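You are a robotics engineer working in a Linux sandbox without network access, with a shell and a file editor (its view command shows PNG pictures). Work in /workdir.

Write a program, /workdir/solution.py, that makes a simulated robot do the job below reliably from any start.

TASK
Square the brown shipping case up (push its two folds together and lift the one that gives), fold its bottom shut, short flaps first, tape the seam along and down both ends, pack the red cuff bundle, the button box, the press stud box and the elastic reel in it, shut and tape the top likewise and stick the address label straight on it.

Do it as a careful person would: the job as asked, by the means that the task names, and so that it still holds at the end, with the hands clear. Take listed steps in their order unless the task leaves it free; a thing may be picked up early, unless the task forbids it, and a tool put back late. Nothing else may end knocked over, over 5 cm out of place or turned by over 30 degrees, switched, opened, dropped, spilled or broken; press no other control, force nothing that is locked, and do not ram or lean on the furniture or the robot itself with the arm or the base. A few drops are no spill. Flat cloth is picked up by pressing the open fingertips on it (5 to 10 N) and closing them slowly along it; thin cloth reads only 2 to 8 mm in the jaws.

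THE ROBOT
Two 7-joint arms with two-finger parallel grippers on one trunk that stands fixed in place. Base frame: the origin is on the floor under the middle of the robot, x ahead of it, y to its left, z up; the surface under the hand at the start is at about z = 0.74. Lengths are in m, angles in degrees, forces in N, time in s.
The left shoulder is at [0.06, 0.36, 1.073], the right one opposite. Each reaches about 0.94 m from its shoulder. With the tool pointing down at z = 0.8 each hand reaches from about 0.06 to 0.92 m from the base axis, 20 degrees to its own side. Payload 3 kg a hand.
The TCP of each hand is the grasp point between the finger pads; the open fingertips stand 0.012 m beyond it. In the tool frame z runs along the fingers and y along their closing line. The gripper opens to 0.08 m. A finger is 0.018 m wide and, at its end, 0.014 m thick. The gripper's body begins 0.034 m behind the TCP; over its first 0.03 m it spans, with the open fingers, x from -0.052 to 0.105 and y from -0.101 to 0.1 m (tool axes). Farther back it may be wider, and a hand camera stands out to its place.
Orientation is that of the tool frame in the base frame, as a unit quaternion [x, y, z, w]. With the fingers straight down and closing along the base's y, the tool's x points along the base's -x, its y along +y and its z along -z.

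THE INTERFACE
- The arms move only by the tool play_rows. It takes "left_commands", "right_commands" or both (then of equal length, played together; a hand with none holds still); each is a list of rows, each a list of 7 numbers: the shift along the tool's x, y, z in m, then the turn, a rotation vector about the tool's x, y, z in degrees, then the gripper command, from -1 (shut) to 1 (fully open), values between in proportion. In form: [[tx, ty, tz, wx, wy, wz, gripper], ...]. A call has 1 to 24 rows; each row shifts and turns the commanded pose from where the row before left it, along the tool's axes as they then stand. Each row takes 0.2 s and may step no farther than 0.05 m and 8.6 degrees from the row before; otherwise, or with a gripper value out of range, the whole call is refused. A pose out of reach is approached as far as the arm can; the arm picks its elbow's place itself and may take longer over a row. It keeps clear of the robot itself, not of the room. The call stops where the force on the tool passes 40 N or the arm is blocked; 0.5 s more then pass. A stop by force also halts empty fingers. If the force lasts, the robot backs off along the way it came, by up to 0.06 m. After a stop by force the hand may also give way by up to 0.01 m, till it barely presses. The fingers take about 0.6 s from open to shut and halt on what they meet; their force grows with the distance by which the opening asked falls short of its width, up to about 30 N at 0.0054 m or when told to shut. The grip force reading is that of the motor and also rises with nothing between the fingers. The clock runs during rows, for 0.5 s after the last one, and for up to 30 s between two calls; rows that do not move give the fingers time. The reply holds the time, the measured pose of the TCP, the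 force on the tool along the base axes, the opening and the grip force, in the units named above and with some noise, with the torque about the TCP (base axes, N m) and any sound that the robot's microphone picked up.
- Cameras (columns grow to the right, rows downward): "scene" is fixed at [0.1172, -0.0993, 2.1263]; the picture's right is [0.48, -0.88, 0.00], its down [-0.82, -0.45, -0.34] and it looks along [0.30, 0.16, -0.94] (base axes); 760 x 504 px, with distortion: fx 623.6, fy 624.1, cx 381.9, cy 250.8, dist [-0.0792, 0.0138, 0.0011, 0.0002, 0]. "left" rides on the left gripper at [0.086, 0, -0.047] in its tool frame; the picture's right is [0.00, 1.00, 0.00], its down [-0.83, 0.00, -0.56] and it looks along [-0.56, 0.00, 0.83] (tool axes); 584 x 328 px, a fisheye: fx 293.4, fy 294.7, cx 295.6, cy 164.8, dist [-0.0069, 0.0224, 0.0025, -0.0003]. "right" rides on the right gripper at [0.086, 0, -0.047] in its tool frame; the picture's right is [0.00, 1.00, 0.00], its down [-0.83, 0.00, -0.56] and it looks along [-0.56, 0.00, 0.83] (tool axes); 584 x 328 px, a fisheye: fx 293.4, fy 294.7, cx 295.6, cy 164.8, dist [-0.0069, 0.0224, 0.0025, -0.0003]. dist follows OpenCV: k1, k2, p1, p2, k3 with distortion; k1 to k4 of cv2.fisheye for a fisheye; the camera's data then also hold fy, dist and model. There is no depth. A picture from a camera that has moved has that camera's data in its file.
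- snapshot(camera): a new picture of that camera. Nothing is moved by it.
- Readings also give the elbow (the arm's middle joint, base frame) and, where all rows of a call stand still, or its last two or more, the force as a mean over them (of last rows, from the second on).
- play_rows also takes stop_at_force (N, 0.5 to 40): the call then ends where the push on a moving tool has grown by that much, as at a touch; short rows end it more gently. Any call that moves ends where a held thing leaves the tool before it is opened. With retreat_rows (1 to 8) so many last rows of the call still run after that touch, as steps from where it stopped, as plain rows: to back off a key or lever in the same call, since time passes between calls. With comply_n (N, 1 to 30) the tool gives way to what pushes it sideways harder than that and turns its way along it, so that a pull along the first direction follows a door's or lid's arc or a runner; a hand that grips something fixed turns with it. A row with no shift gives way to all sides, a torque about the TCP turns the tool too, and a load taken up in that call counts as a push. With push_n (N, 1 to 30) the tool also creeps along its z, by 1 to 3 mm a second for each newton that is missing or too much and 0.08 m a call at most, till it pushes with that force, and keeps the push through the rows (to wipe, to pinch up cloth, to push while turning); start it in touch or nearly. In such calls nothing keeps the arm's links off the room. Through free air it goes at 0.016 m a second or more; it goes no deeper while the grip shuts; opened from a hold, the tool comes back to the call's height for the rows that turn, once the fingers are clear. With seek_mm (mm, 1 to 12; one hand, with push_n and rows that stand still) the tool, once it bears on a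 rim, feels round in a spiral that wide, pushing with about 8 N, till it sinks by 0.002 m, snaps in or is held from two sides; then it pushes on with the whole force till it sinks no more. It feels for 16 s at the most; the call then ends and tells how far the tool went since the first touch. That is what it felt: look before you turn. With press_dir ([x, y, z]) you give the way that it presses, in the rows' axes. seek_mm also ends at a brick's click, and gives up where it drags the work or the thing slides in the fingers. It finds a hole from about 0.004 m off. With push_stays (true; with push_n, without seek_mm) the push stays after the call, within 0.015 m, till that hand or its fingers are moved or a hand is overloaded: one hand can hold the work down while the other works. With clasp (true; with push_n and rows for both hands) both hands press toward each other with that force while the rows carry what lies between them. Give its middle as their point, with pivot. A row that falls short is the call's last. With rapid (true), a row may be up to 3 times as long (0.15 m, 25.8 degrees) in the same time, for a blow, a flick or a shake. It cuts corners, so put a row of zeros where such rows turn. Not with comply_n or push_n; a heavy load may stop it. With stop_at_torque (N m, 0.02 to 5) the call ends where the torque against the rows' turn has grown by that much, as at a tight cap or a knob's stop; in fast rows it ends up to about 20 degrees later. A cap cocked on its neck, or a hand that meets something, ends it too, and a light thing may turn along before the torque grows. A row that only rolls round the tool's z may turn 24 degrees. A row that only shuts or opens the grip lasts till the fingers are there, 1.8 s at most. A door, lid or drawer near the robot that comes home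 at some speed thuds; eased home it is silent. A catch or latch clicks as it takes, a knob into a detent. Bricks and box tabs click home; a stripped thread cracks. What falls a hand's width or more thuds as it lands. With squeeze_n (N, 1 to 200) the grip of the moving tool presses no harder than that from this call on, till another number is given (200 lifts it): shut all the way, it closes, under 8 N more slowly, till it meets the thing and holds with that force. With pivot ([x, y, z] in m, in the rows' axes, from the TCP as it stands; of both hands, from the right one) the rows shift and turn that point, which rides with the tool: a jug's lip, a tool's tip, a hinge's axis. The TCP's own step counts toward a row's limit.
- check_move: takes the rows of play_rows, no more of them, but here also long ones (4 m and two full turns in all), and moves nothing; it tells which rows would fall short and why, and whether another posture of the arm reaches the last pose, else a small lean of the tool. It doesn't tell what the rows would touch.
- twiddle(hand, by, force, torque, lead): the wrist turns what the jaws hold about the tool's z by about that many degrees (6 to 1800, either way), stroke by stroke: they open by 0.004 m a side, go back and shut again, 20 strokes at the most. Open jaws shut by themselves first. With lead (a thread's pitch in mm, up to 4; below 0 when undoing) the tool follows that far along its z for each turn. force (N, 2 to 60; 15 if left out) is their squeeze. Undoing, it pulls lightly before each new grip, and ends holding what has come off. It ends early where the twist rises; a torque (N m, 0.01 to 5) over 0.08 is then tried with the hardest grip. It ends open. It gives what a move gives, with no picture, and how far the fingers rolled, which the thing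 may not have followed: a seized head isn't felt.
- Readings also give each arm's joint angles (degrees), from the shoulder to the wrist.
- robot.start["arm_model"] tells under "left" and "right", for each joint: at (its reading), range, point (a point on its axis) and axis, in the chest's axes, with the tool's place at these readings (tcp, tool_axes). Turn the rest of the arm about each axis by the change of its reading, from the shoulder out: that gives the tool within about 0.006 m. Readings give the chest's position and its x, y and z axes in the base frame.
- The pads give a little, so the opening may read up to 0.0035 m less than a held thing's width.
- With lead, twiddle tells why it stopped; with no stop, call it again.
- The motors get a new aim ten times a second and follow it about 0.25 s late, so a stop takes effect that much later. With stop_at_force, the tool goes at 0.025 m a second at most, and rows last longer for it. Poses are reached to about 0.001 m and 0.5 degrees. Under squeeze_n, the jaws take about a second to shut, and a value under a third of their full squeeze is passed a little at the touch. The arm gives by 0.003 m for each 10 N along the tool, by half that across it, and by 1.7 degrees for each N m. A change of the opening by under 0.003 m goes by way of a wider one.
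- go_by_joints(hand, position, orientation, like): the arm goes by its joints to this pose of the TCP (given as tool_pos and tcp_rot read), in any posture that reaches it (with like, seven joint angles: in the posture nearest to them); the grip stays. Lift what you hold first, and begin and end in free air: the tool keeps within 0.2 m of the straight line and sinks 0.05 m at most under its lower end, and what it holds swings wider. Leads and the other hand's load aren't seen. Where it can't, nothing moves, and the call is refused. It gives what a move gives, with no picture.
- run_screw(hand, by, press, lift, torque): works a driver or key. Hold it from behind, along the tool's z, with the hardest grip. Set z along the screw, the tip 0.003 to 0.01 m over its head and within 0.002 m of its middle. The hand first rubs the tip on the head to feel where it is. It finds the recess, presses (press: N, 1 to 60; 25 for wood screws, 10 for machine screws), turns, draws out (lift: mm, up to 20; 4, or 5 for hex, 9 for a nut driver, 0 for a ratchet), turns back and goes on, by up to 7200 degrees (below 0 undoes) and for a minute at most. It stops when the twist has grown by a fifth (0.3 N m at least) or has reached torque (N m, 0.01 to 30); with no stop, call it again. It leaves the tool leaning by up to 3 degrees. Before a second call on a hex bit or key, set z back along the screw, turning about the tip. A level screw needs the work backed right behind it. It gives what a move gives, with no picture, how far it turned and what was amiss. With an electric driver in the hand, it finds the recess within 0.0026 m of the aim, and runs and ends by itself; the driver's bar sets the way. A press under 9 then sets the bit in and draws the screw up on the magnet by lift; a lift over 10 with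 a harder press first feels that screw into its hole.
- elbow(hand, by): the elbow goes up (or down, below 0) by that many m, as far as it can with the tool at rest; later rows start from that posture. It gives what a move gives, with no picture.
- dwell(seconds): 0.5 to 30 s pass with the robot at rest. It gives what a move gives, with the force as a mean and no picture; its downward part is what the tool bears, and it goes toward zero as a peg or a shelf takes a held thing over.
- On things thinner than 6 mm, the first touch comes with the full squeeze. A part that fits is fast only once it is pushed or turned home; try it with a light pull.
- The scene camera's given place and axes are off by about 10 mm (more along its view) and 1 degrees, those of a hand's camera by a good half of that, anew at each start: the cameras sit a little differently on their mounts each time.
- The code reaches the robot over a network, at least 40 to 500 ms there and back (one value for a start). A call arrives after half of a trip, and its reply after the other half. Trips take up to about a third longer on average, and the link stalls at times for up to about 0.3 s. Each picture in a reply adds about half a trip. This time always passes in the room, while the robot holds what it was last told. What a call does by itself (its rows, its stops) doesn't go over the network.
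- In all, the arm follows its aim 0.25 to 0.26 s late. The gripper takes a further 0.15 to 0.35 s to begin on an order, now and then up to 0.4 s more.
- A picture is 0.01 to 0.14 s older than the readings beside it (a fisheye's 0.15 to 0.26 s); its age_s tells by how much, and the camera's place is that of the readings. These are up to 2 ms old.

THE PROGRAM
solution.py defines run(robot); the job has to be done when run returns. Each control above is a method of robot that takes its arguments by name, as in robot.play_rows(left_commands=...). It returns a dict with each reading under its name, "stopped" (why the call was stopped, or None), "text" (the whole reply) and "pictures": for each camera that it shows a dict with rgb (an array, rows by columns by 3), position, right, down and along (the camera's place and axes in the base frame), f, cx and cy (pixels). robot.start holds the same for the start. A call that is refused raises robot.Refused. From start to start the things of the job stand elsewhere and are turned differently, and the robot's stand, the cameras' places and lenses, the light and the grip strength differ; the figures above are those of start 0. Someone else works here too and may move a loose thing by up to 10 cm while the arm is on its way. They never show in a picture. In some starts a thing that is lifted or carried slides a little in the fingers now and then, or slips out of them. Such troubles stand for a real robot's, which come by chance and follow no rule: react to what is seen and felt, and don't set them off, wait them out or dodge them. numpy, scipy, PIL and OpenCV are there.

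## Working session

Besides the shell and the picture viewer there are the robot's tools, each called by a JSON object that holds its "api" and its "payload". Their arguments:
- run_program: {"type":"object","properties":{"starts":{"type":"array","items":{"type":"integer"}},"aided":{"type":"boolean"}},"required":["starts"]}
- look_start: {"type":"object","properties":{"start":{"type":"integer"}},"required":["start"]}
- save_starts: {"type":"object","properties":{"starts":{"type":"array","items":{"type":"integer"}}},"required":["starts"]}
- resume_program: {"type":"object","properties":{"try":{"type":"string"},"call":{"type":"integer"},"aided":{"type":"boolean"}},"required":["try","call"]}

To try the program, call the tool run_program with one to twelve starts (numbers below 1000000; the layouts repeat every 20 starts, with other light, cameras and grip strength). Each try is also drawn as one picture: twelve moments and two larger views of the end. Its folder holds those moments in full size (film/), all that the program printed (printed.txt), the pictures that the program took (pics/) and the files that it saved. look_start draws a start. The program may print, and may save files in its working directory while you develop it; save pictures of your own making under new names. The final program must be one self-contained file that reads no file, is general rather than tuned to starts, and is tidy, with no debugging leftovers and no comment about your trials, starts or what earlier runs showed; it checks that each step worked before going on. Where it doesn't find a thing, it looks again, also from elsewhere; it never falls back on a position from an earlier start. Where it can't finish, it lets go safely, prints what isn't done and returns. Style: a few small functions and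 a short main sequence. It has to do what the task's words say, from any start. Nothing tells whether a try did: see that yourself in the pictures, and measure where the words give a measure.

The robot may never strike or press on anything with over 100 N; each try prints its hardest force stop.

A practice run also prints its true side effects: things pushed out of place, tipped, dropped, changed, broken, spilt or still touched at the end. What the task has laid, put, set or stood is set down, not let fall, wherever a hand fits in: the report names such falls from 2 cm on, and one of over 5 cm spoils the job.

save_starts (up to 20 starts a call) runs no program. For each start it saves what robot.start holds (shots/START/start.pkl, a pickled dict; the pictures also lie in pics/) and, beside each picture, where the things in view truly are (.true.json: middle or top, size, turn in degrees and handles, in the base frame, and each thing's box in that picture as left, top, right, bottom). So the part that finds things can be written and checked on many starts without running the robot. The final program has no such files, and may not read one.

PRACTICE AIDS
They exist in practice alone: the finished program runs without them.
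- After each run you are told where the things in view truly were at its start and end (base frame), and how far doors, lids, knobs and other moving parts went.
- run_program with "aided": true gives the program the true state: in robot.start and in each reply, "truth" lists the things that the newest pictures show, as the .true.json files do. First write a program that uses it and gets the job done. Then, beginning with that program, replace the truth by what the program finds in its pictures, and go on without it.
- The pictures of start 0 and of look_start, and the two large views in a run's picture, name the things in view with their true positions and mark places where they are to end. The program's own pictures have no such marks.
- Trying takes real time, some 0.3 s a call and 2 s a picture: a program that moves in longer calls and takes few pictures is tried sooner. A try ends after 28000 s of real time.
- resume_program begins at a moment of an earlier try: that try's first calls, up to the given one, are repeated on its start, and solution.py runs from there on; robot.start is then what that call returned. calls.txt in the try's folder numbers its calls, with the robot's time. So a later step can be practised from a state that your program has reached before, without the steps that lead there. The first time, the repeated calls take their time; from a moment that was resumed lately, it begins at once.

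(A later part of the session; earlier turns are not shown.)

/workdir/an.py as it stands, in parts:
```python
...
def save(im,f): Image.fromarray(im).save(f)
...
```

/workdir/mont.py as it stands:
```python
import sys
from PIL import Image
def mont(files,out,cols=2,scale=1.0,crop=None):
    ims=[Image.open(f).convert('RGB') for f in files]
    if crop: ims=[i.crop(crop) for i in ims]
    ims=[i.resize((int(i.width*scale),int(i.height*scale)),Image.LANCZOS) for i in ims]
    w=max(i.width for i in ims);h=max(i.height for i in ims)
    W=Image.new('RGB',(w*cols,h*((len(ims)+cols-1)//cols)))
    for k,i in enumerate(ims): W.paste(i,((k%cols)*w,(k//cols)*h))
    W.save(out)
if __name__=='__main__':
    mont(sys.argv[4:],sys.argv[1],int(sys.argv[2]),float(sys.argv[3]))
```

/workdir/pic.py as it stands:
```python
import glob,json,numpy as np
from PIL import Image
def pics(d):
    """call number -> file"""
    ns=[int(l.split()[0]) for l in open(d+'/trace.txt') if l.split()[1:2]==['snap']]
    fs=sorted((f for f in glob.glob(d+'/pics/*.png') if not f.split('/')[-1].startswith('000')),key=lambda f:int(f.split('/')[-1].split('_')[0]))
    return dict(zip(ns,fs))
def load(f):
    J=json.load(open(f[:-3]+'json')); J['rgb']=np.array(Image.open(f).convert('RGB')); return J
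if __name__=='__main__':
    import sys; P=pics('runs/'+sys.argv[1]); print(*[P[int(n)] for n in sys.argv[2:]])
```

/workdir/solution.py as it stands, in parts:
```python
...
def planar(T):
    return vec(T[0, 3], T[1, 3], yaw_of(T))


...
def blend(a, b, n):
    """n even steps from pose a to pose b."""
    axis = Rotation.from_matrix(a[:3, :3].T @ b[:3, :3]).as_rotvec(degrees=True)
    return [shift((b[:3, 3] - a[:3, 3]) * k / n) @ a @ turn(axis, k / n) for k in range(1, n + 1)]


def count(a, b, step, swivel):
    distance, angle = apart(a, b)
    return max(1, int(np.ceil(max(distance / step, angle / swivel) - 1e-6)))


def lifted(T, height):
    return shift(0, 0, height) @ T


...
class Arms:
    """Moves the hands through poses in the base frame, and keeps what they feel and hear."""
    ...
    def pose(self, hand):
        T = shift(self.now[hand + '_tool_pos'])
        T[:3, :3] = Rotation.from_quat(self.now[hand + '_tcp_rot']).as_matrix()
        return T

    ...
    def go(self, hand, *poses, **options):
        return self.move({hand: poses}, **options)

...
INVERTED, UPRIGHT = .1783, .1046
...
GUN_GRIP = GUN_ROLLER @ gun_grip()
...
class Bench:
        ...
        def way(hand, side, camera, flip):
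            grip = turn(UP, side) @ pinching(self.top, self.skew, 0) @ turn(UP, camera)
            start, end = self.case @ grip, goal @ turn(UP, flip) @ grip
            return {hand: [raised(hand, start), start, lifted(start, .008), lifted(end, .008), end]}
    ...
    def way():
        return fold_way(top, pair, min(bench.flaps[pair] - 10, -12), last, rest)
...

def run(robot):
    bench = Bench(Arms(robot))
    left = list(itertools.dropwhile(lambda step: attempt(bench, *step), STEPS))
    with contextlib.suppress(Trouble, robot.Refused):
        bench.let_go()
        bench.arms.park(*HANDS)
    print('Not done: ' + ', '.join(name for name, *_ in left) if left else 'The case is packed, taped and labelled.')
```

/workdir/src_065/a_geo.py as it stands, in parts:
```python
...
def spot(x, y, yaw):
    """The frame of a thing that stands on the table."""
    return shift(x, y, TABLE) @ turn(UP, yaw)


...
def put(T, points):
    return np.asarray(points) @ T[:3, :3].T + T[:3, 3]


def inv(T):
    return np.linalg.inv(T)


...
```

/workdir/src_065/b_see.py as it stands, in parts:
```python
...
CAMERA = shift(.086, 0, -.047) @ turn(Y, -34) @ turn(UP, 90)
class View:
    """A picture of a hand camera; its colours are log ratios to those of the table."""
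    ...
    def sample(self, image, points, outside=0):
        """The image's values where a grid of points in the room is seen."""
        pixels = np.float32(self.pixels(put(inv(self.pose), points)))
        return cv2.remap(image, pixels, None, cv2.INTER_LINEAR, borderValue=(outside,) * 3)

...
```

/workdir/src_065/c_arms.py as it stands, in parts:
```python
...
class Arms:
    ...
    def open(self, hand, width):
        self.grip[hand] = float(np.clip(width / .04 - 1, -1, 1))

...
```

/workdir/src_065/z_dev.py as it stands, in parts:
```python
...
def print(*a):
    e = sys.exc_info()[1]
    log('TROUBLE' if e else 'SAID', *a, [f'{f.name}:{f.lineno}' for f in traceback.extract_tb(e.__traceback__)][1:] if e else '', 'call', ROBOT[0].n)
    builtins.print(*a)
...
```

View /workdir/runs/065_start199/film.png

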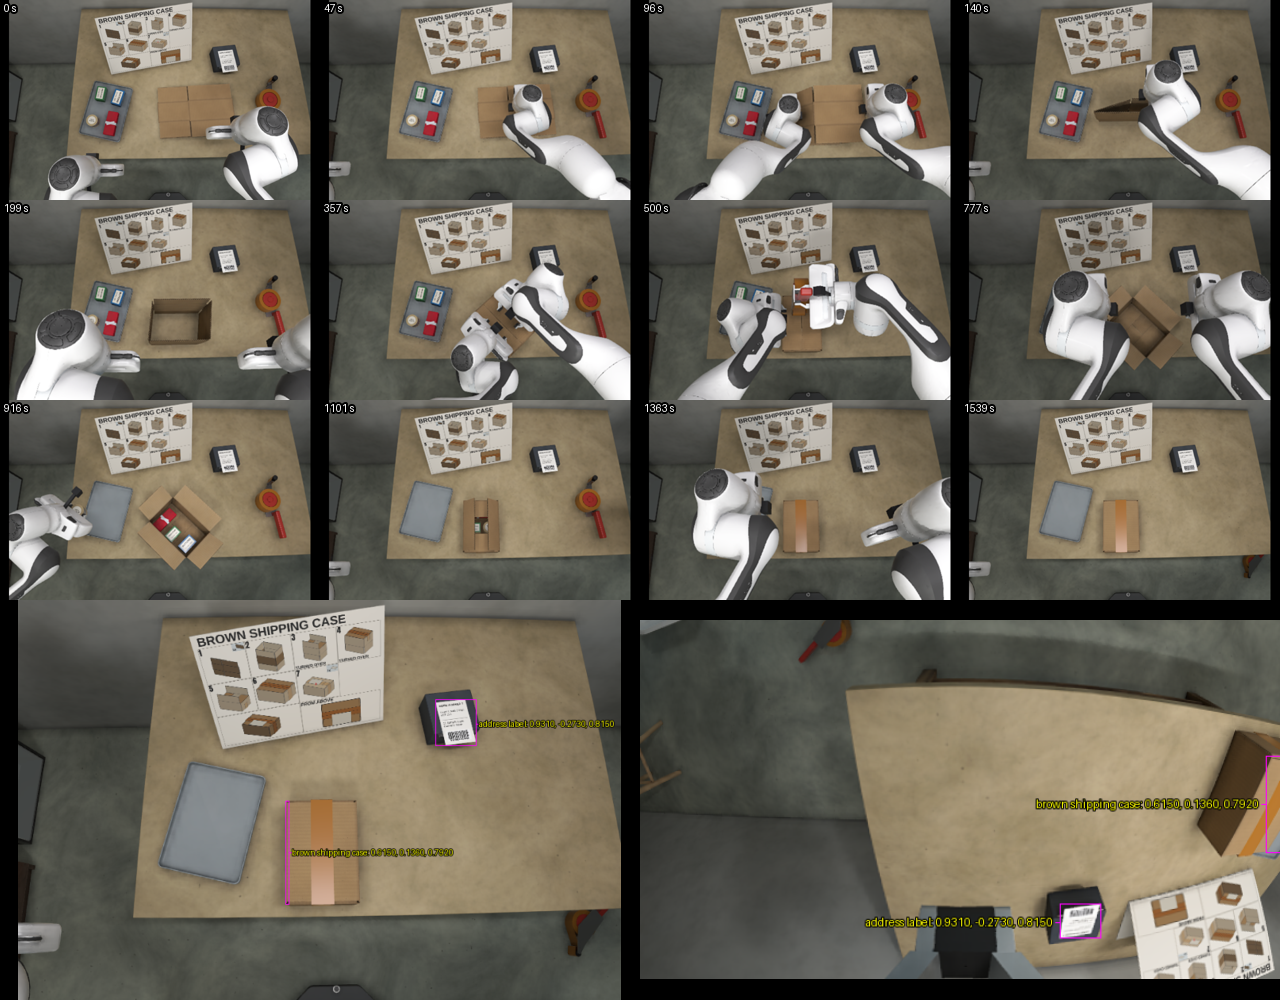

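View /tmp/w.png

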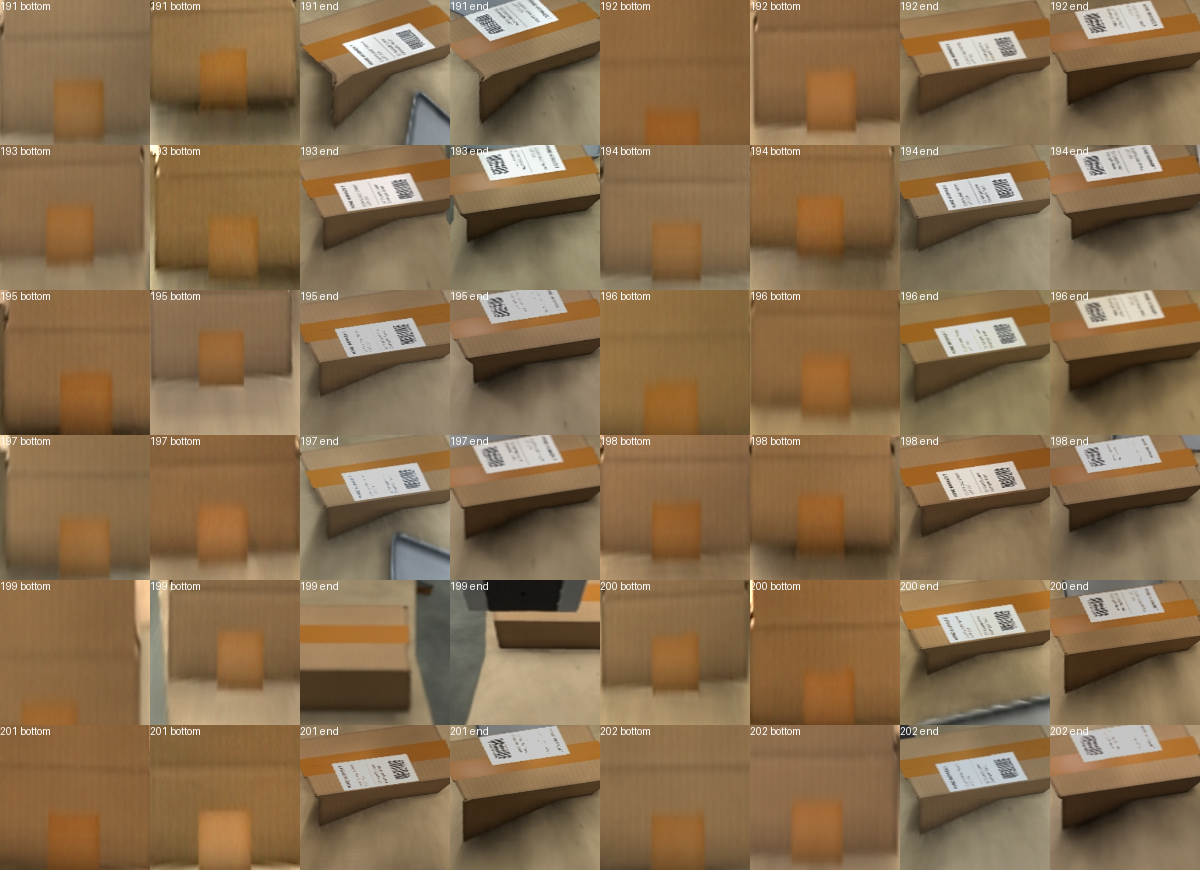

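```bash
cd /workdir; sed -n 440,480p runs/065_start199/calls.txt | tr '\n' ';'; echo; grep -H "left the tool\|slipped" runs/05[4-9]_*/printed.txt runs/06[05]_*/printed.txt | grep -i "tape" | cut -c1-170
```

```text
440 1155.6 s play_rows;441 1158.2 s play_rows;442 1159.8 s play_rows;443 1162.5 s play_rows;444 1164.1 s dwell;445 1165.8 s play_rows;446 1167.6 s play_rows;447 1169.3 s play_rows;448 1172.7 s play_rows;449 1174.4 s play_rows;450 1178.4 s play_rows;451 1179.5 s play_rows;452 1181.0 s dwell;453 1183.2 s play_rows;454 1184.9 s play_rows;455 1186.7 s play_rows;456 1188.5 s play_rows;457 1194.2 s play_rows;458 1196.2 s play_rows;459 1197.5 s play_rows;460 1203.3 s play_rows;461 1207.0 s play_rows;462 1208.6 s dwell;463 1210.3 s play_rows;464 1212.1 s play_rows;465 1213.8 s play_rows;466 1215.6 s play_rows;467 1217.3 s play_rows;468 1219.9 s play_rows;469 1223.4 s play_rows;470 1225.4 s play_rows;471 1226.5 s play_rows;472 1227.7 s play_rows;473 1229.6 s play_rows;474 1232.0 s play_rows;475 1234.1 s play_rows;476 1235.2 s play_rows;477 1241.0 s play_rows;478 1242.5 s play_rows;479 1245.8 s go_by_joints;480 1248.8 s go_by_joints;
runs/055_start133/printed.txt:Trying to tape the bottom: stopped in row 7 (right hand): the held thing left the tool; the commanded pose is now the measured one
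runs/056_start141/printed.txt:Trying to tape the top: stopped in row 12 (right hand): the held thing left the tool; the commanded pose is now the measured one
runs/056_start142/printed.txt:Trying to tape the top: stopped in row 5 (right hand): the held thing left the tool; the commanded pose is now the measured one
runs/056_start144/printed.txt:Trying to tape the top: stopped in row 8 (right hand): the held thing left the tool; the commanded pose is now the measured one
runs/058_start7/printed.txt:    check(arms.gap('right') > .015, 'the tape gun slipped from the fingers')
runs/058_start7/printed.txt:<run_path>.Trouble: the tape gun slipped from the fingers
runs/059_start166/printed.txt:Trying to tape the top: the tape gun slipped from the fingers
runs/059_start166/printed.txt:Trying to tape the top: stopped (right hand): the held thing left the tool; the commanded pose is now the measured one
runs/059_start168/printed.txt:Trying to tape the bottom: stopped in row 8 (right hand): the held thing left the tool; the commanded pose is now the measured one
runs/059_start168/printed.txt:Trying to tape the top: stopped in row 11 (right hand): the held thing left the tool; the commanded pose is now the measured one
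runs/059_start168/printed.txt:Trying to tape the top: stopped in row 1 (right hand): the held thing left the tool; the commanded pose is now the measured one
runs/060_start172/printed.txt:Trying to tape the bottom: stopped in row 9 (right hand): the held thing left the tool; the commanded pose is now the measured one
runs/065_start199/printed.txt:Trying to tape the top: stopped in row 24 (right hand): the held thing left the tool; the commanded pose is now the measured one
```

```bash
cd /workdir; python mont.py /tmp/e.png 4 0.5 $(for d in runs/065_start*; do ls $d/film/11_*; done); cat > t_top.py <<'EOF'
"""python t_top.py RUN -> /tmp/t.png: best view of each end wall of the finished case (final place), and the tray."""
import sys,glob,json,re
src=''.join(open(f).read() for f in sorted(glob.glob('/workdir/src/*.py')) if 'z_dev' not in f); exec(src)
from PIL import Image,ImageDraw
import pic
rows=[]
for d in sorted(glob.glob(f'runs/{sys.argv[1]}_start*')):
    fs=sorted((f for f in glob.glob(d+'/pics/*.png') if 'scene' not in f and '/000_' not in f),key=lambda f:int(f.split('/')[-1].split('_')[0]))[-12:]
    print(d[-3:],[(f.split('/')[-1][:-4],np.round(json.load(open(f[:-3]+'json'))['position'],2).tolist()) for f in fs][-10:]) if d.endswith('193') else 0
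EOF
python t_top.py 065
```

```text
193 [('570_left', [0.38, 0.22, 1.26]), ('571_right', [0.38, -0.22, 1.26]), ('575_left', [0.72, 0.21, 1.14]), ('576_right', [0.64, -0.24, 1.14]), ('587_left', [0.61, 0.25, 1.14]), ('588_right', [0.61, -0.21, 1.14]), ('598_right', [0.87, -0.33, 0.97]), ('606_right', [0.89, -0.32, 1.08]), ('646_left', [0.62, 0.25, 1.14]), ('647_right', [0.62, -0.21, 1.14])]
```

View /tmp/e.png

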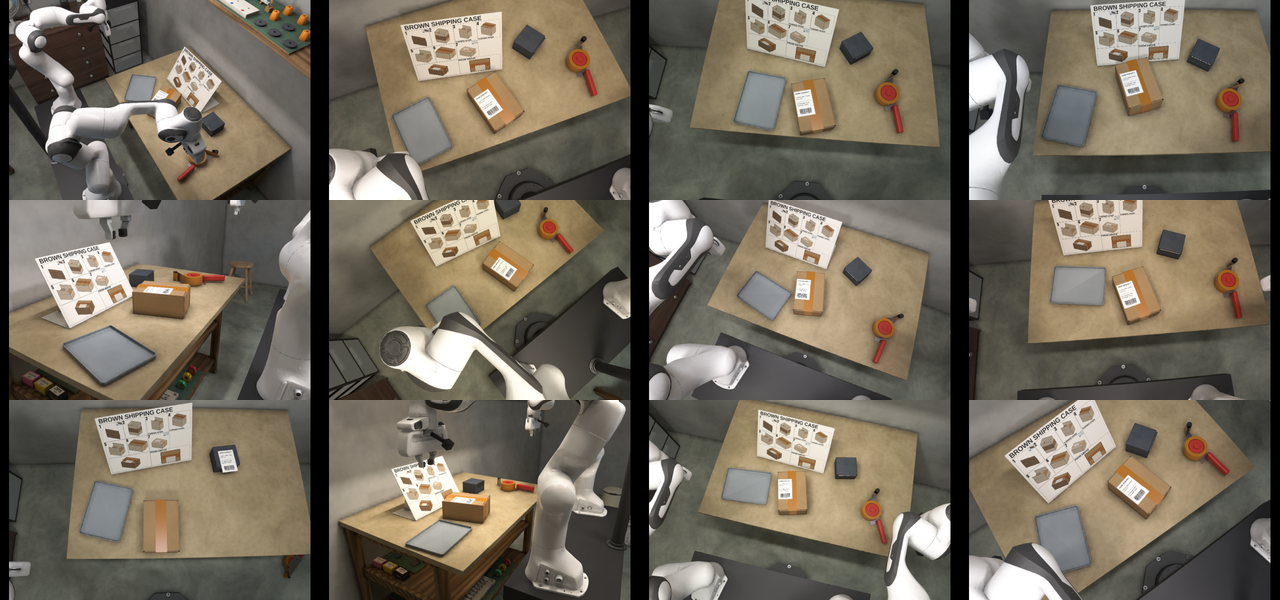

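```bash
cd /workdir; cat > t_top.py <<'EOF'
"""python t_top.py RUN -> /tmp/t.png: the end walls of the case after the top was taped, from the program's own late pictures."""
import sys,glob,json,re
src=''.join(open(f).read() for f in sorted(glob.glob('/workdir/src/*.py')) if 'z_dev' not in f); exec(src)
from PIL import Image,ImageDraw
import pic
tiles=[]
def tool(f):
    J=json.load(open(f[:-3]+'json')); T=np.eye(4); T[:3]=np.c_[J['right'],J['down'],J['along'],J['position']]; return T@inv(CAMERA)
for d in sorted(glob.glob(f'runs/{sys.argv[1]}_start*')):
    if d[-3:] in sys.argv[2:]: continue
    fs=sorted((f for f in glob.glob(d+'/pics/*.png') if 'scene' not in f and '/000_' not in f),key=lambda f:int(f.split('/')[-1].split('_')[0]))
    mid=(tool(fs[-1])[:3,3]+tool(fs[-2])[:3,3])/2; F=spot(*mid[:2],30 if d.endswith('191') else 15)
    over=[f for f in fs if json.load(open(f[:-3]+'json'))['position'][2]>1.24][-2:]
    for tag,cand,sg in (('near',over,-1),('far',fs[-4:-2],1)):
        f=cand[-1]
        v=View(pic.load(f),'left',.05)
        z,y=np.mgrid[.16:-.06:-.001,-.13:.13:.001]; P=np.dstack([z*0+sg*.1135,y*sg,z])
        t=v.sample(v.rgb,put(F,P)); t=np.uint8(np.clip(t*(130/max(20,np.median(t[...,0]))),0,255))
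        im=Image.fromarray(t).resize((200,170)); ImageDraw.Draw(im).text((0,0),f"{d[-3:]} {tag}"); tiles.append(np.array(im))
while len(tiles)%6: tiles.append(tiles[0]*0)
Image.fromarray(np.vstack([np.hstack(tiles[i:i+6]) for i in range(0,len(tiles),6)])).save('/tmp/t.png')
EOF
python t_top.py 065 199
```

```text
(no output)
```

View /tmp/t.png

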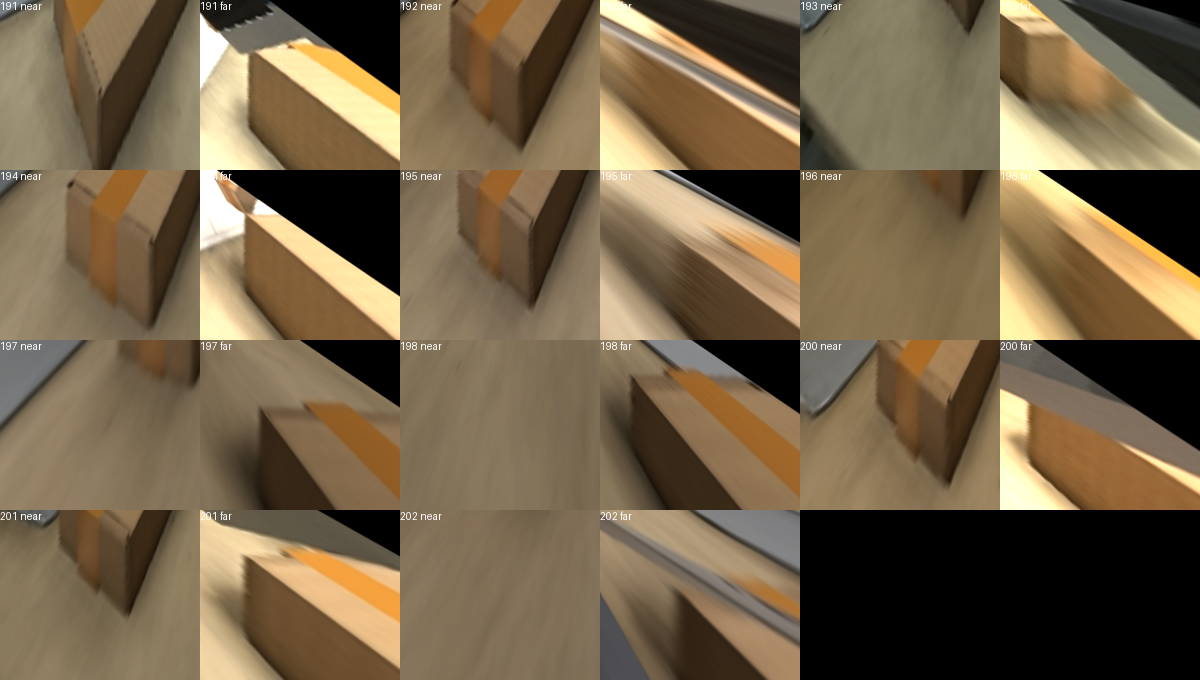

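```bash
cd /workdir
python - <<'EOF'
import glob,json
src=''.join(open(f).read() for f in sorted(glob.glob('/workdir/src/*.py')) if 'z_dev' not in f); exec(src)
J=json.load(open('runs/065_start199/pics/475_right.json')); T=np.eye(4); T[:3]=np.c_[J['right'],J['down'],J['along'],J['position']]
home=lifted(T@inv(CAMERA),-.08)@inv(GUN_GRIP); print(np.round(home,3)); x,y,a=planar(home)
open('dev/x_carry.py','w').write(f'''def run(robot):
    a = Arms(robot); a.grip['right'] = -1.
    grip = spot({x:.4f}, {y:.4f}, {a:.2f}) @ GUN_GRIP
    def tell(tag, reply):
        gun = [t for t in reply.get('truth') or [] if 'gun' in str(t.get('name'))]
        n = a.now
        print(tag, n['t'], np.round(n['right_tool_pos'], 3), 'gap', n['right_finger_gap'], 'grip', n['right_grip_force'], n['right_force'], n['right_ft_torque'], a.heard)
        if gun: print('   ', str({{k: v for k, v in gun[0].items() if k != 'box'}})[:330], np.round(planar(a.pose('right') @ inv(GUN_GRIP)), 3), np.round(put(a.pose('right') @ inv(GUN_GRIP), (0, 0, .029)), 3))
    for c in ('right', 'scene'): tell(c, robot.snapshot(camera=c))
    high = lifted(grip, UPRIGHT + .27); way = []
    for p, q in ((a.aim['right'], high), (high, lifted(grip, .04))): way += blend(p, q, count(p, q, .035, 6))
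    print(len(way), 'rows')
    try:
        for k in range(0, len(way), 4):
            a.go('right', *way[k:k + 4], step=.04, swivel=7); tell(f'row {{k + 4}}', robot.snapshot(camera='right'))
    except Trouble as e: print(e)
    tell('end', robot.snapshot(camera='scene'))
''')
EOF
./mk final add=dev/x_carry.py; python -c "exec(open('/workdir/solution.py').read())" && echo ok
```

```text
[[ 0.991 -0.131 -0.004  0.704]
 [ 0.131  0.991 -0.003 -0.483]
 [ 0.005  0.003  1.     0.742]
 [ 0.     0.     0.     1.   ]]
1846 lines
ok
```

{"api": "resume_program", "payload": {"try": "065_start199", "call": 476, "aided": true}}

```text
start 199: the program ran to its end; ended at 1251 s after 14 calls; force stops 0; side effects: none; picture: runs/066_start199/film.png
truly, at the start (base frame, m): brown shipping case middle [0.697, -0.041, 0.742], turned -88.0 degrees; red cuff bundle middle [0.638, 0.291, 0.762], turned 79.0 degrees; brown shipping case inside top [0.653, -0.042, 0.818], turned -88.0 degrees; button box middle [0.762, 0.263, 0.762], turned 163.0 degrees; press stud box middle [0.781, 0.345, 0.764], turned 171.0 degrees; elastic reel middle [0.65, 0.377, 0.766], turned 77.0 degrees; address label middle [0.931, -0.273, 0.815], turned -83.0 degrees; brown shipping case back bottom flap middle [0.615, -0.194, 0.751], turned to 0.0 degrees (shut 90.0, open 0.0); brown shipping case right bottom flap middle [0.62, -0.229, 0.744], turned to -0.0 degrees (shut 90.0, open 0.0); brown shipping case back wall middle [0.703, -0.19, 0.751], turned to 178.0 degrees (shut 90.0, open 0.0); brown shipping case front bottom flap middle [0.608, -0.044, 0.742], turned to 0.0 degrees (shut 90.0, open 0.0); brown shipping case left bottom flap middle [0.611, -0.009,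 0.748], turned to 0.0 degrees (shut 90.0, open 0.0); brown shipping case left wall middle [0.696, -0.005, 0.748], turned to 2.0 degrees (shut 90.0, open 0.0); grey trims tray middle [0.703, 0.319, 0.748], turned 77.0 degrees; brown shipping case back top flap middle [0.792, -0.187, 0.751], turned to 0.0 degrees (shut 90.0, open 0.0); brown shipping case front top flap middle [0.786, -0.037, 0.742], turned to 0.0 degrees (shut 90.0, open 0.0)
truly, at the end (base frame, m): brown shipping case middle [0.615, 0.136, 0.792], turned 0.0 degrees; red cuff bundle middle [0.689, 0.072, 0.765], turned 0.0 degrees; brown shipping case inside top [0.615, 0.059, 0.748], turned 0.0 degrees; button box middle [0.538, 0.08, 0.765], turned -90.0 degrees; press stud box middle [0.615, 0.093, 0.763], turned -90.0 degrees; elastic reel middle [0.615, 0.022, 0.765], turned 22.0 degrees; address label middle [0.931, -0.273, 0.815], turned -83.0 degrees; brown shipping case front top flap middle [0.615, 0.098, 0.843], turned to 90.1 degrees (shut 90.0, open 0.0); brown shipping case back top flap middle [0.615, 0.02, 0.843], turned to 90.0 degrees (shut 90.0, open 0.0); brown shipping case left top flap middle [0.542, 0.059, 0.839], turned to 89.8 degrees (shut 90.0, open 0.0); brown shipping case right top flap middle [0.689, 0.059, 0.839], turned to 89.8 degrees (shut 90.0, open 0.0); red tape gun middle [0.604, -0.558, 0.767], turned 77.0 degrees; brown shipping case left wall middle [0.503, 0.059, 0.792], turned to 89.9 degrees (shut 90.0, open 0.0); brown shipping case right wall middle [0.727, 0.059, 0.792], turned to 89.9 degrees (shut 90.0, open 0.0); brown shipping case back wall middle [0.615, -0.018, 0.792], turned to 90.1 degrees (shut 90.0, open 0.0); brown shipping case front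 bottom flap middle [0.615, 0.098, 0.742], turned to 90.0 degrees (shut 90.0, open 0.0)
truly, parts that move: brown shipping case back bottom flap turns from 90 (shut) to 0 (open) degrees: 0 at the start, -103.7 to 90.3 on the way, 90 at the end; brown shipping case right bottom flap turns from 90 (shut) to 0 (open) degrees: -0 at the start, -0.4 to 139.8 on the way, 89.7 at the end; brown shipping case back wall turns from 90 (shut) to 0 (open) degrees: 178 at the start, 51.7 to 178 on the way, 90.1 at the end; brown shipping case front bottom flap turns from 90 (shut) to 0 (open) degrees: 0 at the start, -104.5 to 90.3 on the way, 90 at the end; brown shipping case left bottom flap turns from 90 (shut) to 0 (open) degrees: 0 at the start, 0 to 139.3 on the way, 89.7 at the end; brown shipping case left wall turns from 90 (shut) to 0 (open) degrees: 2 at the start, 2 to 128.3 on the way, 89.9 at the end; brown shipping case back top flap turns from 90 (shut) to 0 (open) degrees: 0 at the start, -114.3 to 90.3 on the way, 90 at the end; brown shipping case front top flap turns from 90 (shut) to 0 (open) degrees: 0 at the start, -117.2 to 90.3 on the way, 90.1 at the end
926, 1.26], 'handles': [[0.397, 0.056, 1.171]]} [0.451 0.087 0.052] [0.451 0.058 1.096]
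scene 1235.2 [0.414 0.072 1.133] gap 0.0223 grip 21.5 [-0.2, -0.1, -3.5] [0.01, 0.2, 0.0] []
    {'name': 'red tape gun', 'centre': [0.451, 0.061, 1.093], 'size': [0.307, 0.125, 0.058], 'yaw': 8.0, 'tilt': 93, 'foot_top_z': [0.926, 1.26], 'handles': [[0.397, 0.056, 1.171]]} [0.451 0.087 0.052] [0.451 0.058 1.096]
29 rows
row 4 1238.3 [ 0.465 -0.05   1.133] gap 0.0217 grip 21.7 [-0.5, 0.1, -3.1] [0.01, 0.26, -0.04] []
    {'name': 'red tape gun', 'centre': [0.512, -0.061, 1.106], 'size': [0.307, 0.125, 0.058], 'yaw': -8.0, 'tilt': 75, 'foot_top_z': [0.942, 1.27], 'handles': [[0.442, -0.059, 1.171]]} [  0.506  -0.037 -12.607] [ 0.511 -0.064  1.11 ]
row 8 1240.7 [ 0.518 -0.171  1.133] gap 0.0217 grip 21.8 [-0.7, -0.5, -3.2] [0.01, 0.33, -0.02] []
    {'name': 'red tape gun', 'centre': [0.57, -0.178, 1.119], 'size': [0.307, 0.125, 0.058], 'yaw': -10.0, 'tilt': 57, 'foot_top_z': [0.972, 1.265], 'handles': [[0.488, -0.176, 1.167]]} [  0.562  -0.157 -12.676] [ 0.569 -0.18   1.122]
row 12 1243.2 [ 0.569 -0.293  1.133] gap 0.0217 grip 21.9 [0.4, 0.5, -3.6] [0.0, 0.27, 0.01] []
    {'name': 'red tape gun', 'centre': [0.624, -0.29, 1.13], 'size': [0.307, 0.125, 0.058], 'yaw': -7.0, 'tilt': 37, 'foot_top_z': [1.016, 1.244], 'handles': [[0.534, -0.295, 1.161]]} [ 0.615 -0.277 -8.316] [ 0.623 -0.292  1.134]
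row 16 1245.6 [ 0.619 -0.415  1.133] gap 0.0217 grip 22.0 [-0.1, 0.4, -4.0] [-0.13, 0.28, 0.03] []
    {'name': 'red tape gun', 'centre': [0.672, -0.401, 1.138], 'size': [0.307, 0.125, 0.058], 'yaw': 0.0, 'tilt': 17, 'foot_top_z': [1.066, 1.211], 'handles': [[0.58, -0.418, 1.154]]} [ 0.666 -0.395 -0.445] [ 0.67  -0.401  1.143]
row 20 1248.1 [ 0.659 -0.505  1.098] gap 0.0 grip 17.4 [-0.5, 0.5, -0.7] [0.01, 0.04, -0.02] ['thud']
    {'name': 'red tape gun', 'centre': [0.604, -0.558, 0.767], 'size': [0.307, 0.125, 0.058], 'yaw': 77.0, 'tilt': 176, 'foot_top_z': [0.727, 0.808], 'handles': [[0.566, -0.645, 0.761]]} [ 0.705 -0.481  7.575] [ 0.705 -0.481  1.112]
stopped in row 1 (right hand): the held thing left the tool; the commanded pose is now the measured one
end 1249.9 [ 0.659 -0.505  1.1  ] gap 0.0 grip 17.4 [-0.1, 0.1, 1.0] [0.0, 0.03, 0.02] ['thud']
    {'name': 'red tape gun', 'centre': [0.604, -0.558, 0.767], 'size': [0.307, 0.125, 0.058], 'yaw': 77.0, 'tilt': 176, 'foot_top_z': [0.727, 0.808], 'handles': [[0.566, -0.645, 0.761]]} [ 0.705 -0.481  7.568] [ 0.705 -0.481  1.114]
```

```bash
cd /workdir; cp final_065.py solution.py
```

```text
(no output)
```

```bash
cd /workdir
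python - <<'EOF'
s=open('dev/x_carry.py').read()
i=s.index("    for c in ('right', 'scene')")
s=s[:i]+'''    high = lifted(grip, UPRIGHT + .27); way = []
    for p, q in ((a.aim['right'], high), (high, lifted(grip, .04))): way += blend(p, q, count(p, q, .035, 6))
    try:
        a.go('right', *way[:14], step=.04, swivel=7); tell('row 14', robot.snapshot(camera='right'))
        for k in range(14, 26):
            a.go('right', way[k], step=.04, swivel=7); tell(f'row {k + 1}', robot.snapshot(camera='right'))
    except Trouble as e: print(e)
'''
s=s.replace("str({k: v for k, v in gun[0].items() if k != 'box'})[:330]","gun[0]['centre'], gun[0].get('tilt'), gun[0]['yaw'], 'nominal tilt', round(np.degrees(np.arccos((a.pose('right') @ inv(GUN_GRIP))[2, 2])), 1)")
open('dev/x_carry2.py','w').write(s)
EOF
./mk final add=dev/x_carry2.py
```

```text
1844 lines
```

{"api": "resume_program", "payload": {"try": "065_start199", "call": 476, "aided": true}}

```text
start 199: the program ran to its end; ended at 1262 s after 26 calls; force stops 0; side effects: parcel gun is still touched; picture: runs/067_start199/film.png
truly, at the start (base frame, m): brown shipping case middle [0.697, -0.041, 0.742], turned -88.0 degrees; red cuff bundle middle [0.638, 0.291, 0.762], turned 79.0 degrees; brown shipping case inside top [0.653, -0.042, 0.818], turned -88.0 degrees; button box middle [0.762, 0.263, 0.762], turned 163.0 degrees; press stud box middle [0.781, 0.345, 0.764], turned 171.0 degrees; elastic reel middle [0.65, 0.377, 0.766], turned 77.0 degrees; address label middle [0.931, -0.273, 0.815], turned -83.0 degrees; brown shipping case back bottom flap middle [0.615, -0.194, 0.751], turned to 0.0 degrees (shut 90.0, open 0.0); brown shipping case right bottom flap middle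 [0.62, -0.229, 0.744], turned to -0.0 degrees (shut 90.0, open 0.0); brown shipping case back wall middle [0.703, -0.19, 0.751], turned to 178.0 degrees (shut 90.0, open 0.0); brown shipping case front bottom flap middle [0.608, -0.044, 0.742], turned to 0.0 degrees (shut 90.0, open 0.0); brown shipping case left bottom flap middle [0.611, -0.009, 0.748], turned to 0.0 degrees (shut 90.0, open 0.0); brown shipping case left wall middle [0.696, -0.005, 0.748], turned to 2.0 degrees (shut 90.0, open 0.0); grey trims tray middle [0.703, 0.319, 0.748], turned 77.0 degrees; brown shipping case back top flap middle [0.792, -0.187, 0.751], turned to 0.0 degrees (shut 90.0, open 0.0); brown shipping case front top flap middle [0.786, -0.037, 0.742], turned to 0.0 degrees (shut 90.0, open 0.0)
truly, at the end (base frame, m): brown shipping case middle [0.615, 0.136, 0.792], turned 0.0 degrees; address label middle [0.931, -0.273, 0.815], turned -83.0 degrees; red tape gun middle [0.708, -0.483, 0.908], turned 8.0 degrees; brown shipping case front top flap middle [0.615, 0.098, 0.843], turned to 90.1 degrees (shut 90.0, open 0.0); brown shipping case back top flap middle [0.615, 0.02, 0.843], turned to 90.0 degrees (shut 90.0, open 0.0); brown shipping case left top flap middle [0.542, 0.059, 0.839], turned to 89.8 degrees (shut 90.0, open 0.0); brown shipping case right top flap middle [0.689, 0.059, 0.839], turned to 89.8 degrees (shut 90.0, open 0.0); brown shipping case left wall middle [0.503, 0.059, 0.792], turned to 89.9 degrees (shut 90.0, open 0.0); brown shipping case right wall middle [0.727, 0.059, 0.792], turned to 89.9 degrees (shut 90.0, open 0.0); brown shipping case back wall middle [0.615, -0.018, 0.792], turned to 90.1 degrees (shut 90.0, open 0.0); brown shipping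 case back bottom flap middle [0.615, 0.02, 0.742], turned to 90.0 degrees (shut 90.0, open 0.0); label feeder middle [0.957, -0.27, 0.777], turned -83.0 degrees; grey trims tray middle [0.704, 0.319, 0.748], turned 77.0 degrees
truly, parts that move: brown shipping case back bottom flap turns from 90 (shut) to 0 (open) degrees: 0 at the start, 0 to 90 on the way, 90 at the end; brown shipping case right bottom flap turns from 90 (shut) to 0 (open) degrees: -0 at the start, -0 to -0 on the way, -0 at the end; brown shipping case back wall turns from 90 (shut) to 0 (open) degrees: 178 at the start, 90.1 to 178 on the way, 90.1 at the end; brown shipping case front bottom flap turns from 90 (shut) to 0 (open) degrees: 0 at the start, 0 to 0 on the way, 0 at the end; brown shipping case left bottom flap turns from 90 (shut) to 0 (open) degrees: 0 at the start, 0 to 0 on the way, 0 at the end; brown shipping case left wall turns from 90 (shut) to 0 (open) degrees: 2 at the start, 2 to 89.9 on the way, 89.9 at the end; brown shipping case back top flap turns from 90 (shut) to 0 (open) degrees: 0 at the start, 0 to 90 on the way, 90 at the end; brown shipping case front top flap turns from 90 (shut) to 0 (open) degrees: 0 at the start, 0 to 90.1 on the way, 90.1 at the end
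2] gap 0.0219 grip 21.9 [0.4, 0.0, -4.9] [0.0, 0.35, 0.04] []
    [0.649, -0.346, 1.135] 27 -4.0 nominal tilt 24.7 [ 0.642 -0.336 -5.032] [ 0.648 -0.347  1.138]
row 15 1240.9 [ 0.608 -0.384  1.133] gap 0.0219 grip 22.0 [0.5, -0.1, -3.5] [-0.12, 0.29, 0.04] []
    [0.662, -0.373, 1.137] 22 -2.0 nominal tilt 20.0 [ 0.655 -0.365 -2.906] [ 0.66  -0.374  1.141]
row 16 1242.8 [ 0.622 -0.414  1.133] gap 0.0219 grip 22.5 [0.1, -0.2, -5.2] [-0.07, 0.32, 0.02] []
    [0.674, -0.4, 1.138] 17 0.0 nominal tilt 14.8 [ 0.668 -0.394 -0.658] [ 0.672 -0.401  1.143]
row 17 1244.6 [ 0.634 -0.445  1.133] gap 0.0219 grip 21.6 [-0.3, 0.3, -4.1] [-0.13, 0.26, 0.03] []
    [0.685, -0.428, 1.141] 12 2.0 nominal tilt 9.9 [ 0.68  -0.424  2.046] [ 0.683 -0.428  1.145]
row 18 1246.7 [ 0.647 -0.475  1.133] gap 0.0219 grip 21.7 [0.9, -0.5, -4.4] [-0.11, 0.3, 0.03] []
    [0.697, -0.454, 1.142] 7 5.0 nominal tilt 4.7 [ 0.693 -0.453  4.917] [ 0.694 -0.454  1.146]
row 19 1248.5 [ 0.66  -0.505  1.133] gap 0.0219 grip 22.1 [-0.1, 0.3, -3.8] [-0.14, 0.31, 0.01] []
    [0.708, -0.481, 1.143] 4 8.0 nominal tilt 0.3 [ 0.705 -0.481  7.568] [ 0.705 -0.481  1.147]
row 20 1250.3 [ 0.66  -0.505  1.1  ] gap 0.0219 grip 21.7 [-0.3, -0.4, -3.4] [-0.08, 0.28, 0.01] []
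    [0.708, -0.482, 1.109] 4 8.0 nominal tilt 0.3 [ 0.705 -0.481  7.568] [ 0.705 -0.481  1.114]
row 21 1252.1 [ 0.659 -0.506  1.067] gap 0.0219 grip 22.1 [-0.1, 0.6, -2.9] [-0.12, 0.27, 0.0] []
    [0.708, -0.482, 1.076] 4 8.0 nominal tilt 0.4 [ 0.705 -0.482  7.675] [ 0.705 -0.482  1.08 ]
row 22 1254.0 [ 0.659 -0.505  1.033] gap 0.0219 grip 22.0 [0.6, 0.1, -2.5] [-0.13, 0.29, 0.0] []
    [0.708, -0.481, 1.043] 4 8.0 nominal tilt 0.2 [ 0.705 -0.481  7.568] [ 0.705 -0.481  1.047]
row 23 1255.8 [ 0.659 -0.505  1.   ] gap 0.0219 grip 21.8 [0.6, -1.0, -3.1] [-0.13, 0.27, 0.0] []
    [0.708, -0.481, 1.009] 4 8.0 nominal tilt 0.4 [ 0.705 -0.481  7.561] [ 0.705 -0.481  1.014]
row 24 1257.6 [ 0.659 -0.506  0.966] gap 0.0219 grip 22.5 [-0.6, 0.4, -3.0] [-0.18, 0.24, -0.02] []
    [0.708, -0.482, 0.975] 4 8.0 nominal tilt 0.3 [ 0.705 -0.482  7.568] [ 0.705 -0.482  0.979]
row 25 1259.5 [ 0.66  -0.506  0.931] gap 0.0219 grip 22.1 [0.1, -0.7, -4.4] [-0.1, 0.33, 0.0] []
    [0.708, -0.482, 0.942] 4 8.0 nominal tilt 0.3 [ 0.706 -0.482  7.569] [ 0.706 -0.482  0.945]
row 26 1261.5 [ 0.66  -0.506  0.898] gap 0.0219 grip 22.4 [1.2, -0.6, -4.4] [-0.11, 0.28, 0.03] []
    [0.708, -0.483, 0.908] 4 8.0 nominal tilt 0.3 [ 0.705 -0.483  7.569] [ 0.705 -0.482  0.912]
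```

```bash
cd /workdir; cp final_065.py solution.py; cat runs/067_start199/printed.txt | cut -c1-220
```

```text
row 14 1239.1 [ 0.596 -0.354  1.132] gap 0.0219 grip 21.9 [0.4, 0.0, -4.9] [0.0, 0.35, 0.04] []
    [0.649, -0.346, 1.135] 27 -4.0 nominal tilt 24.7 [ 0.642 -0.336 -5.032] [ 0.648 -0.347  1.138]
row 15 1240.9 [ 0.608 -0.384  1.133] gap 0.0219 grip 22.0 [0.5, -0.1, -3.5] [-0.12, 0.29, 0.04] []
    [0.662, -0.373, 1.137] 22 -2.0 nominal tilt 20.0 [ 0.655 -0.365 -2.906] [ 0.66  -0.374  1.141]
row 16 1242.8 [ 0.622 -0.414  1.133] gap 0.0219 grip 22.5 [0.1, -0.2, -5.2] [-0.07, 0.32, 0.02] []
    [0.674, -0.4, 1.138] 17 0.0 nominal tilt 14.8 [ 0.668 -0.394 -0.658] [ 0.672 -0.401  1.143]
row 17 1244.6 [ 0.634 -0.445  1.133] gap 0.0219 grip 21.6 [-0.3, 0.3, -4.1] [-0.13, 0.26, 0.03] []
    [0.685, -0.428, 1.141] 12 2.0 nominal tilt 9.9 [ 0.68  -0.424  2.046] [ 0.683 -0.428  1.145]
row 18 1246.7 [ 0.647 -0.475  1.133] gap 0.0219 grip 21.7 [0.9, -0.5, -4.4] [-0.11, 0.3, 0.03] []
    [0.697, -0.454, 1.142] 7 5.0 nominal tilt 4.7 [ 0.693 -0.453  4.917] [ 0.694 -0.454  1.146]
row 19 1248.5 [ 0.66  -0.505  1.133] gap 0.0219 grip 22.1 [-0.1, 0.3, -3.8] [-0.14, 0.31, 0.01] []
    [0.708, -0.481, 1.143] 4 8.0 nominal tilt 0.3 [ 0.705 -0.481  7.568] [ 0.705 -0.481  1.147]
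row 20 1250.3 [ 0.66  -0.505  1.1  ] gap 0.0219 grip 21.7 [-0.3, -0.4, -3.4] [-0.08, 0.28, 0.01] []
    [0.708, -0.482, 1.109] 4 8.0 nominal tilt 0.3 [ 0.705 -0.481  7.568] [ 0.705 -0.481  1.114]
row 21 1252.1 [ 0.659 -0.506  1.067] gap 0.0219 grip 22.1 [-0.1, 0.6, -2.9] [-0.12, 0.27, 0.0] []
    [0.708, -0.482, 1.076] 4 8.0 nominal tilt 0.4 [ 0.705 -0.482  7.675] [ 0.705 -0.482  1.08 ]
row 22 1254.0 [ 0.659 -0.505  1.033] gap 0.0219 grip 22.0 [0.6, 0.1, -2.5] [-0.13, 0.29, 0.0] []
    [0.708, -0.481, 1.043] 4 8.0 nominal tilt 0.2 [ 0.705 -0.481  7.568] [ 0.705 -0.481  1.047]
row 23 1255.8 [ 0.659 -0.505  1.   ] gap 0.0219 grip 21.8 [0.6, -1.0, -3.1] [-0.13, 0.27, 0.0] []
    [0.708, -0.481, 1.009] 4 8.0 nominal tilt 0.4 [ 0.705 -0.481  7.561] [ 0.705 -0.481  1.014]
row 24 1257.6 [ 0.659 -0.506  0.966] gap 0.0219 grip 22.5 [-0.6, 0.4, -3.0] [-0.18, 0.24, -0.02] []
    [0.708, -0.482, 0.975] 4 8.0 nominal tilt 0.3 [ 0.705 -0.482  7.568] [ 0.705 -0.482  0.979]
row 25 1259.5 [ 0.66  -0.506  0.931] gap 0.0219 grip 22.1 [0.1, -0.7, -4.4] [-0.1, 0.33, 0.0] []
    [0.708, -0.482, 0.942] 4 8.0 nominal tilt 0.3 [ 0.706 -0.482  7.569] [ 0.706 -0.482  0.945]
row 26 1261.5 [ 0.66  -0.506  0.898] gap 0.0219 grip 22.4 [1.2, -0.6, -4.4] [-0.11, 0.28, 0.03] []
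    [0.708, -0.483, 0.908] 4 8.0 nominal tilt 0.3 [ 0.705 -0.483  7.569] [ 0.705 -0.482  0.912]
```

```bash
cd /workdir; python - <<'EOF'
s=open('dev/x_carry2.py').read()
i=s.index("    try:\n        a.go('right', *way[:14]")
s=s[:i]+'''    try:
        a.go('right', *way[:14], step=.04, swivel=7)
        for k in range(14, 20): a.go('right', way[k], step=.04, swivel=7)
        tell('level', robot.snapshot(camera='right'))
        for n in range(4):
            a.go('right', *way[15:20][::-1], step=.04, swivel=7)
            a.go('right', *way[16:24], step=.04, swivel=7); tell(f'corner {n}', robot.snapshot(camera='right'))
            a.go('right', *way[19:24][::-1], step=.04, swivel=7); tell(f'up {n}', robot.snapshot(camera='right'))
        for n in range(2):
            a.go('right', lifted(way[19], -.1), way[19], step=.05); tell(f'fast {n}', robot.snapshot(camera='right'))
    except Trouble as e: print(e)
'''
open('dev/x_carry3.py','w').write(s)
EOF
./mk final add=dev/x_carry3.py; ls runs/059_start166; grep -m3 -n "grip" runs/059_start166/log.txt | cut -c1-200; sed -n 1,60p src/z_dev.py
```

```text
1850 lines
calls.txt
cases.pkl
film
film.png
joints.pkl
log.txt
pics
printed.txt
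solution.py
states.pkl
trace.txt
188:end 634 1317.0 grip 0.1 0.0


# ---------------------------------------------------------------- development only
import builtins, pickle, sys, time, traceback, base64
np.set_printoptions(precision=4, suppress=True, linewidth=170)
TRUTH = {}
def log(*a):
    for name in ('log.txt', 'trace.txt'):
        with open(name, 'a') as f: builtins.print(*a, file=f)
class Spy:
    def __init__(s, robot, n=0):
        s.r, s.start, s.Refused, s.n = robot, robot.start, robot.Refused, n; s.keep(robot.start)
    def keep(s, rep):
        s.last = rep if 't' in rep else s.last
        for t in rep.get('truth') or []: TRUTH[t['name']] = t
        return rep
    def __getattr__(s, name):
        def call(**kw):
            s.n += 1
            try: rep = s.keep(getattr(s.r, name)(**kw))
            except s.Refused as e:
                log('  REFUSED', s.n, name, e, kw.get('hand'), np.round(kw.get('position', 0), 2), np.round(kw.get('like', 0)), s.last.get(kw.get('hand', 'left') + '_joint angles')); raise
            f = sys._getframe(1); where = []
            while f and f.f_code.co_name != 'run':
                if f.f_code.co_name not in ('move', 'go', 'by', 'look', '<listcomp>', '<dictcomp>', 'spy_find', 'spy_confirm', 'attempt', 'spy_attempt', 'spy_look', 'spy_roll'): where.append(f'{f.f_code.co_name}:{f.f_lineno}')
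                f = f.f_back
            if name != 'snapshot':
                with open('joints.pkl', 'ab') as o: pickle.dump((s.n, name, kw, {k: v for k, v in rep.items() if k not in ('pictures', 'truth')}), o)
            extra = [l[:150] for l in rep['text'].split('\n') if (':' not in l[:22] and 'allow a turn' not in l) or l.startswith('heard')]
            with open('trace.txt', 'a') as o:
                if name == 'snapshot':
                    builtins.print(s.n, 'snap', kw['camera'], where[:1], state(rep.get('truth')), file=o)
                else:
                    hs = [h for h in HANDS if h + '_commands' in kw or kw.get('hand') == h or name == 'dwell']
                    builtins.print(s.n, f"{rep['t']:.0f}s", '<'.join(where[:2]), *[f"{h[0]} {np.round(rep[h + '_tool_pos'], 3)} F{np.array(rep[h + '_force'])} T{np.linalg.norm(rep[h + '_ft_torque']):.2f} g{rep[h + '_finger_gap']} m{np.min([np.array(rep[h + '_joint angles']) - np.degrees(LIMITS[:, 0]), np.degrees(LIMITS[:, 1]) - rep[h + '_joint angles']]):.0f}" for h in hs], *extra, file=o)
            if PEEK and name != 'snapshot':
                T = {}
                for c in PEEK: s.n += 1; T.update({t['name']: t for t in s.r.snapshot(camera=c).get('truth') or []})
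                with open('trace.txt', 'a') as o: builtins.print('      peek', state(T.values()), [t['centre'] for n, t in T.items() if n.endswith('back wall')], file=o)
            return rep
        return call
def state(truth):
    s = ''
    for t in truth or []:
        n = t['name']
        if n == 'brown shipping case' or n == 'address label' and t['tilt'] + abs(t['centre'][2] - .815) > .002: s += f" {n[-5:]} {t['centre']} {t['yaw']} {t['tilt']};"
        elif 'now' in t and (abs(t['now']) > 1.5 and 'wall' not in n or 'wall' in n and 'w=' not in s): s += ' ' + ''.join(w[0] if w not in ('back', 'bottom') else w[:2] for w in n.split()[3:]) + f"={t['now']:g}"
    return s
SEEN = []
def spy_look(self, *hands, look=Arms.look):
    TRUTH.clear(); views = look(self, *hands); SEEN[:] = views; return views
Arms.look = spy_look
def true_case():
    W = {n.split()[3]: t for n, t in TRUTH.items() if n.endswith('wall')}; c = TRUTH.get('brown shipping case')
    if c: W['front'] = c
    for a, b in (('front', 'back'), ('left', 'right')):
        if a in W and b in W: return (np.array(W[a]['centre']) + W[b]['centre']) / 2, c['yaw'] if c else None
    return None, None
def spy_find(self, pair=None, ways=None, find=Bench.find_case):
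    before = (self.case, self.top, self.skew, dict(self.flaps))
```

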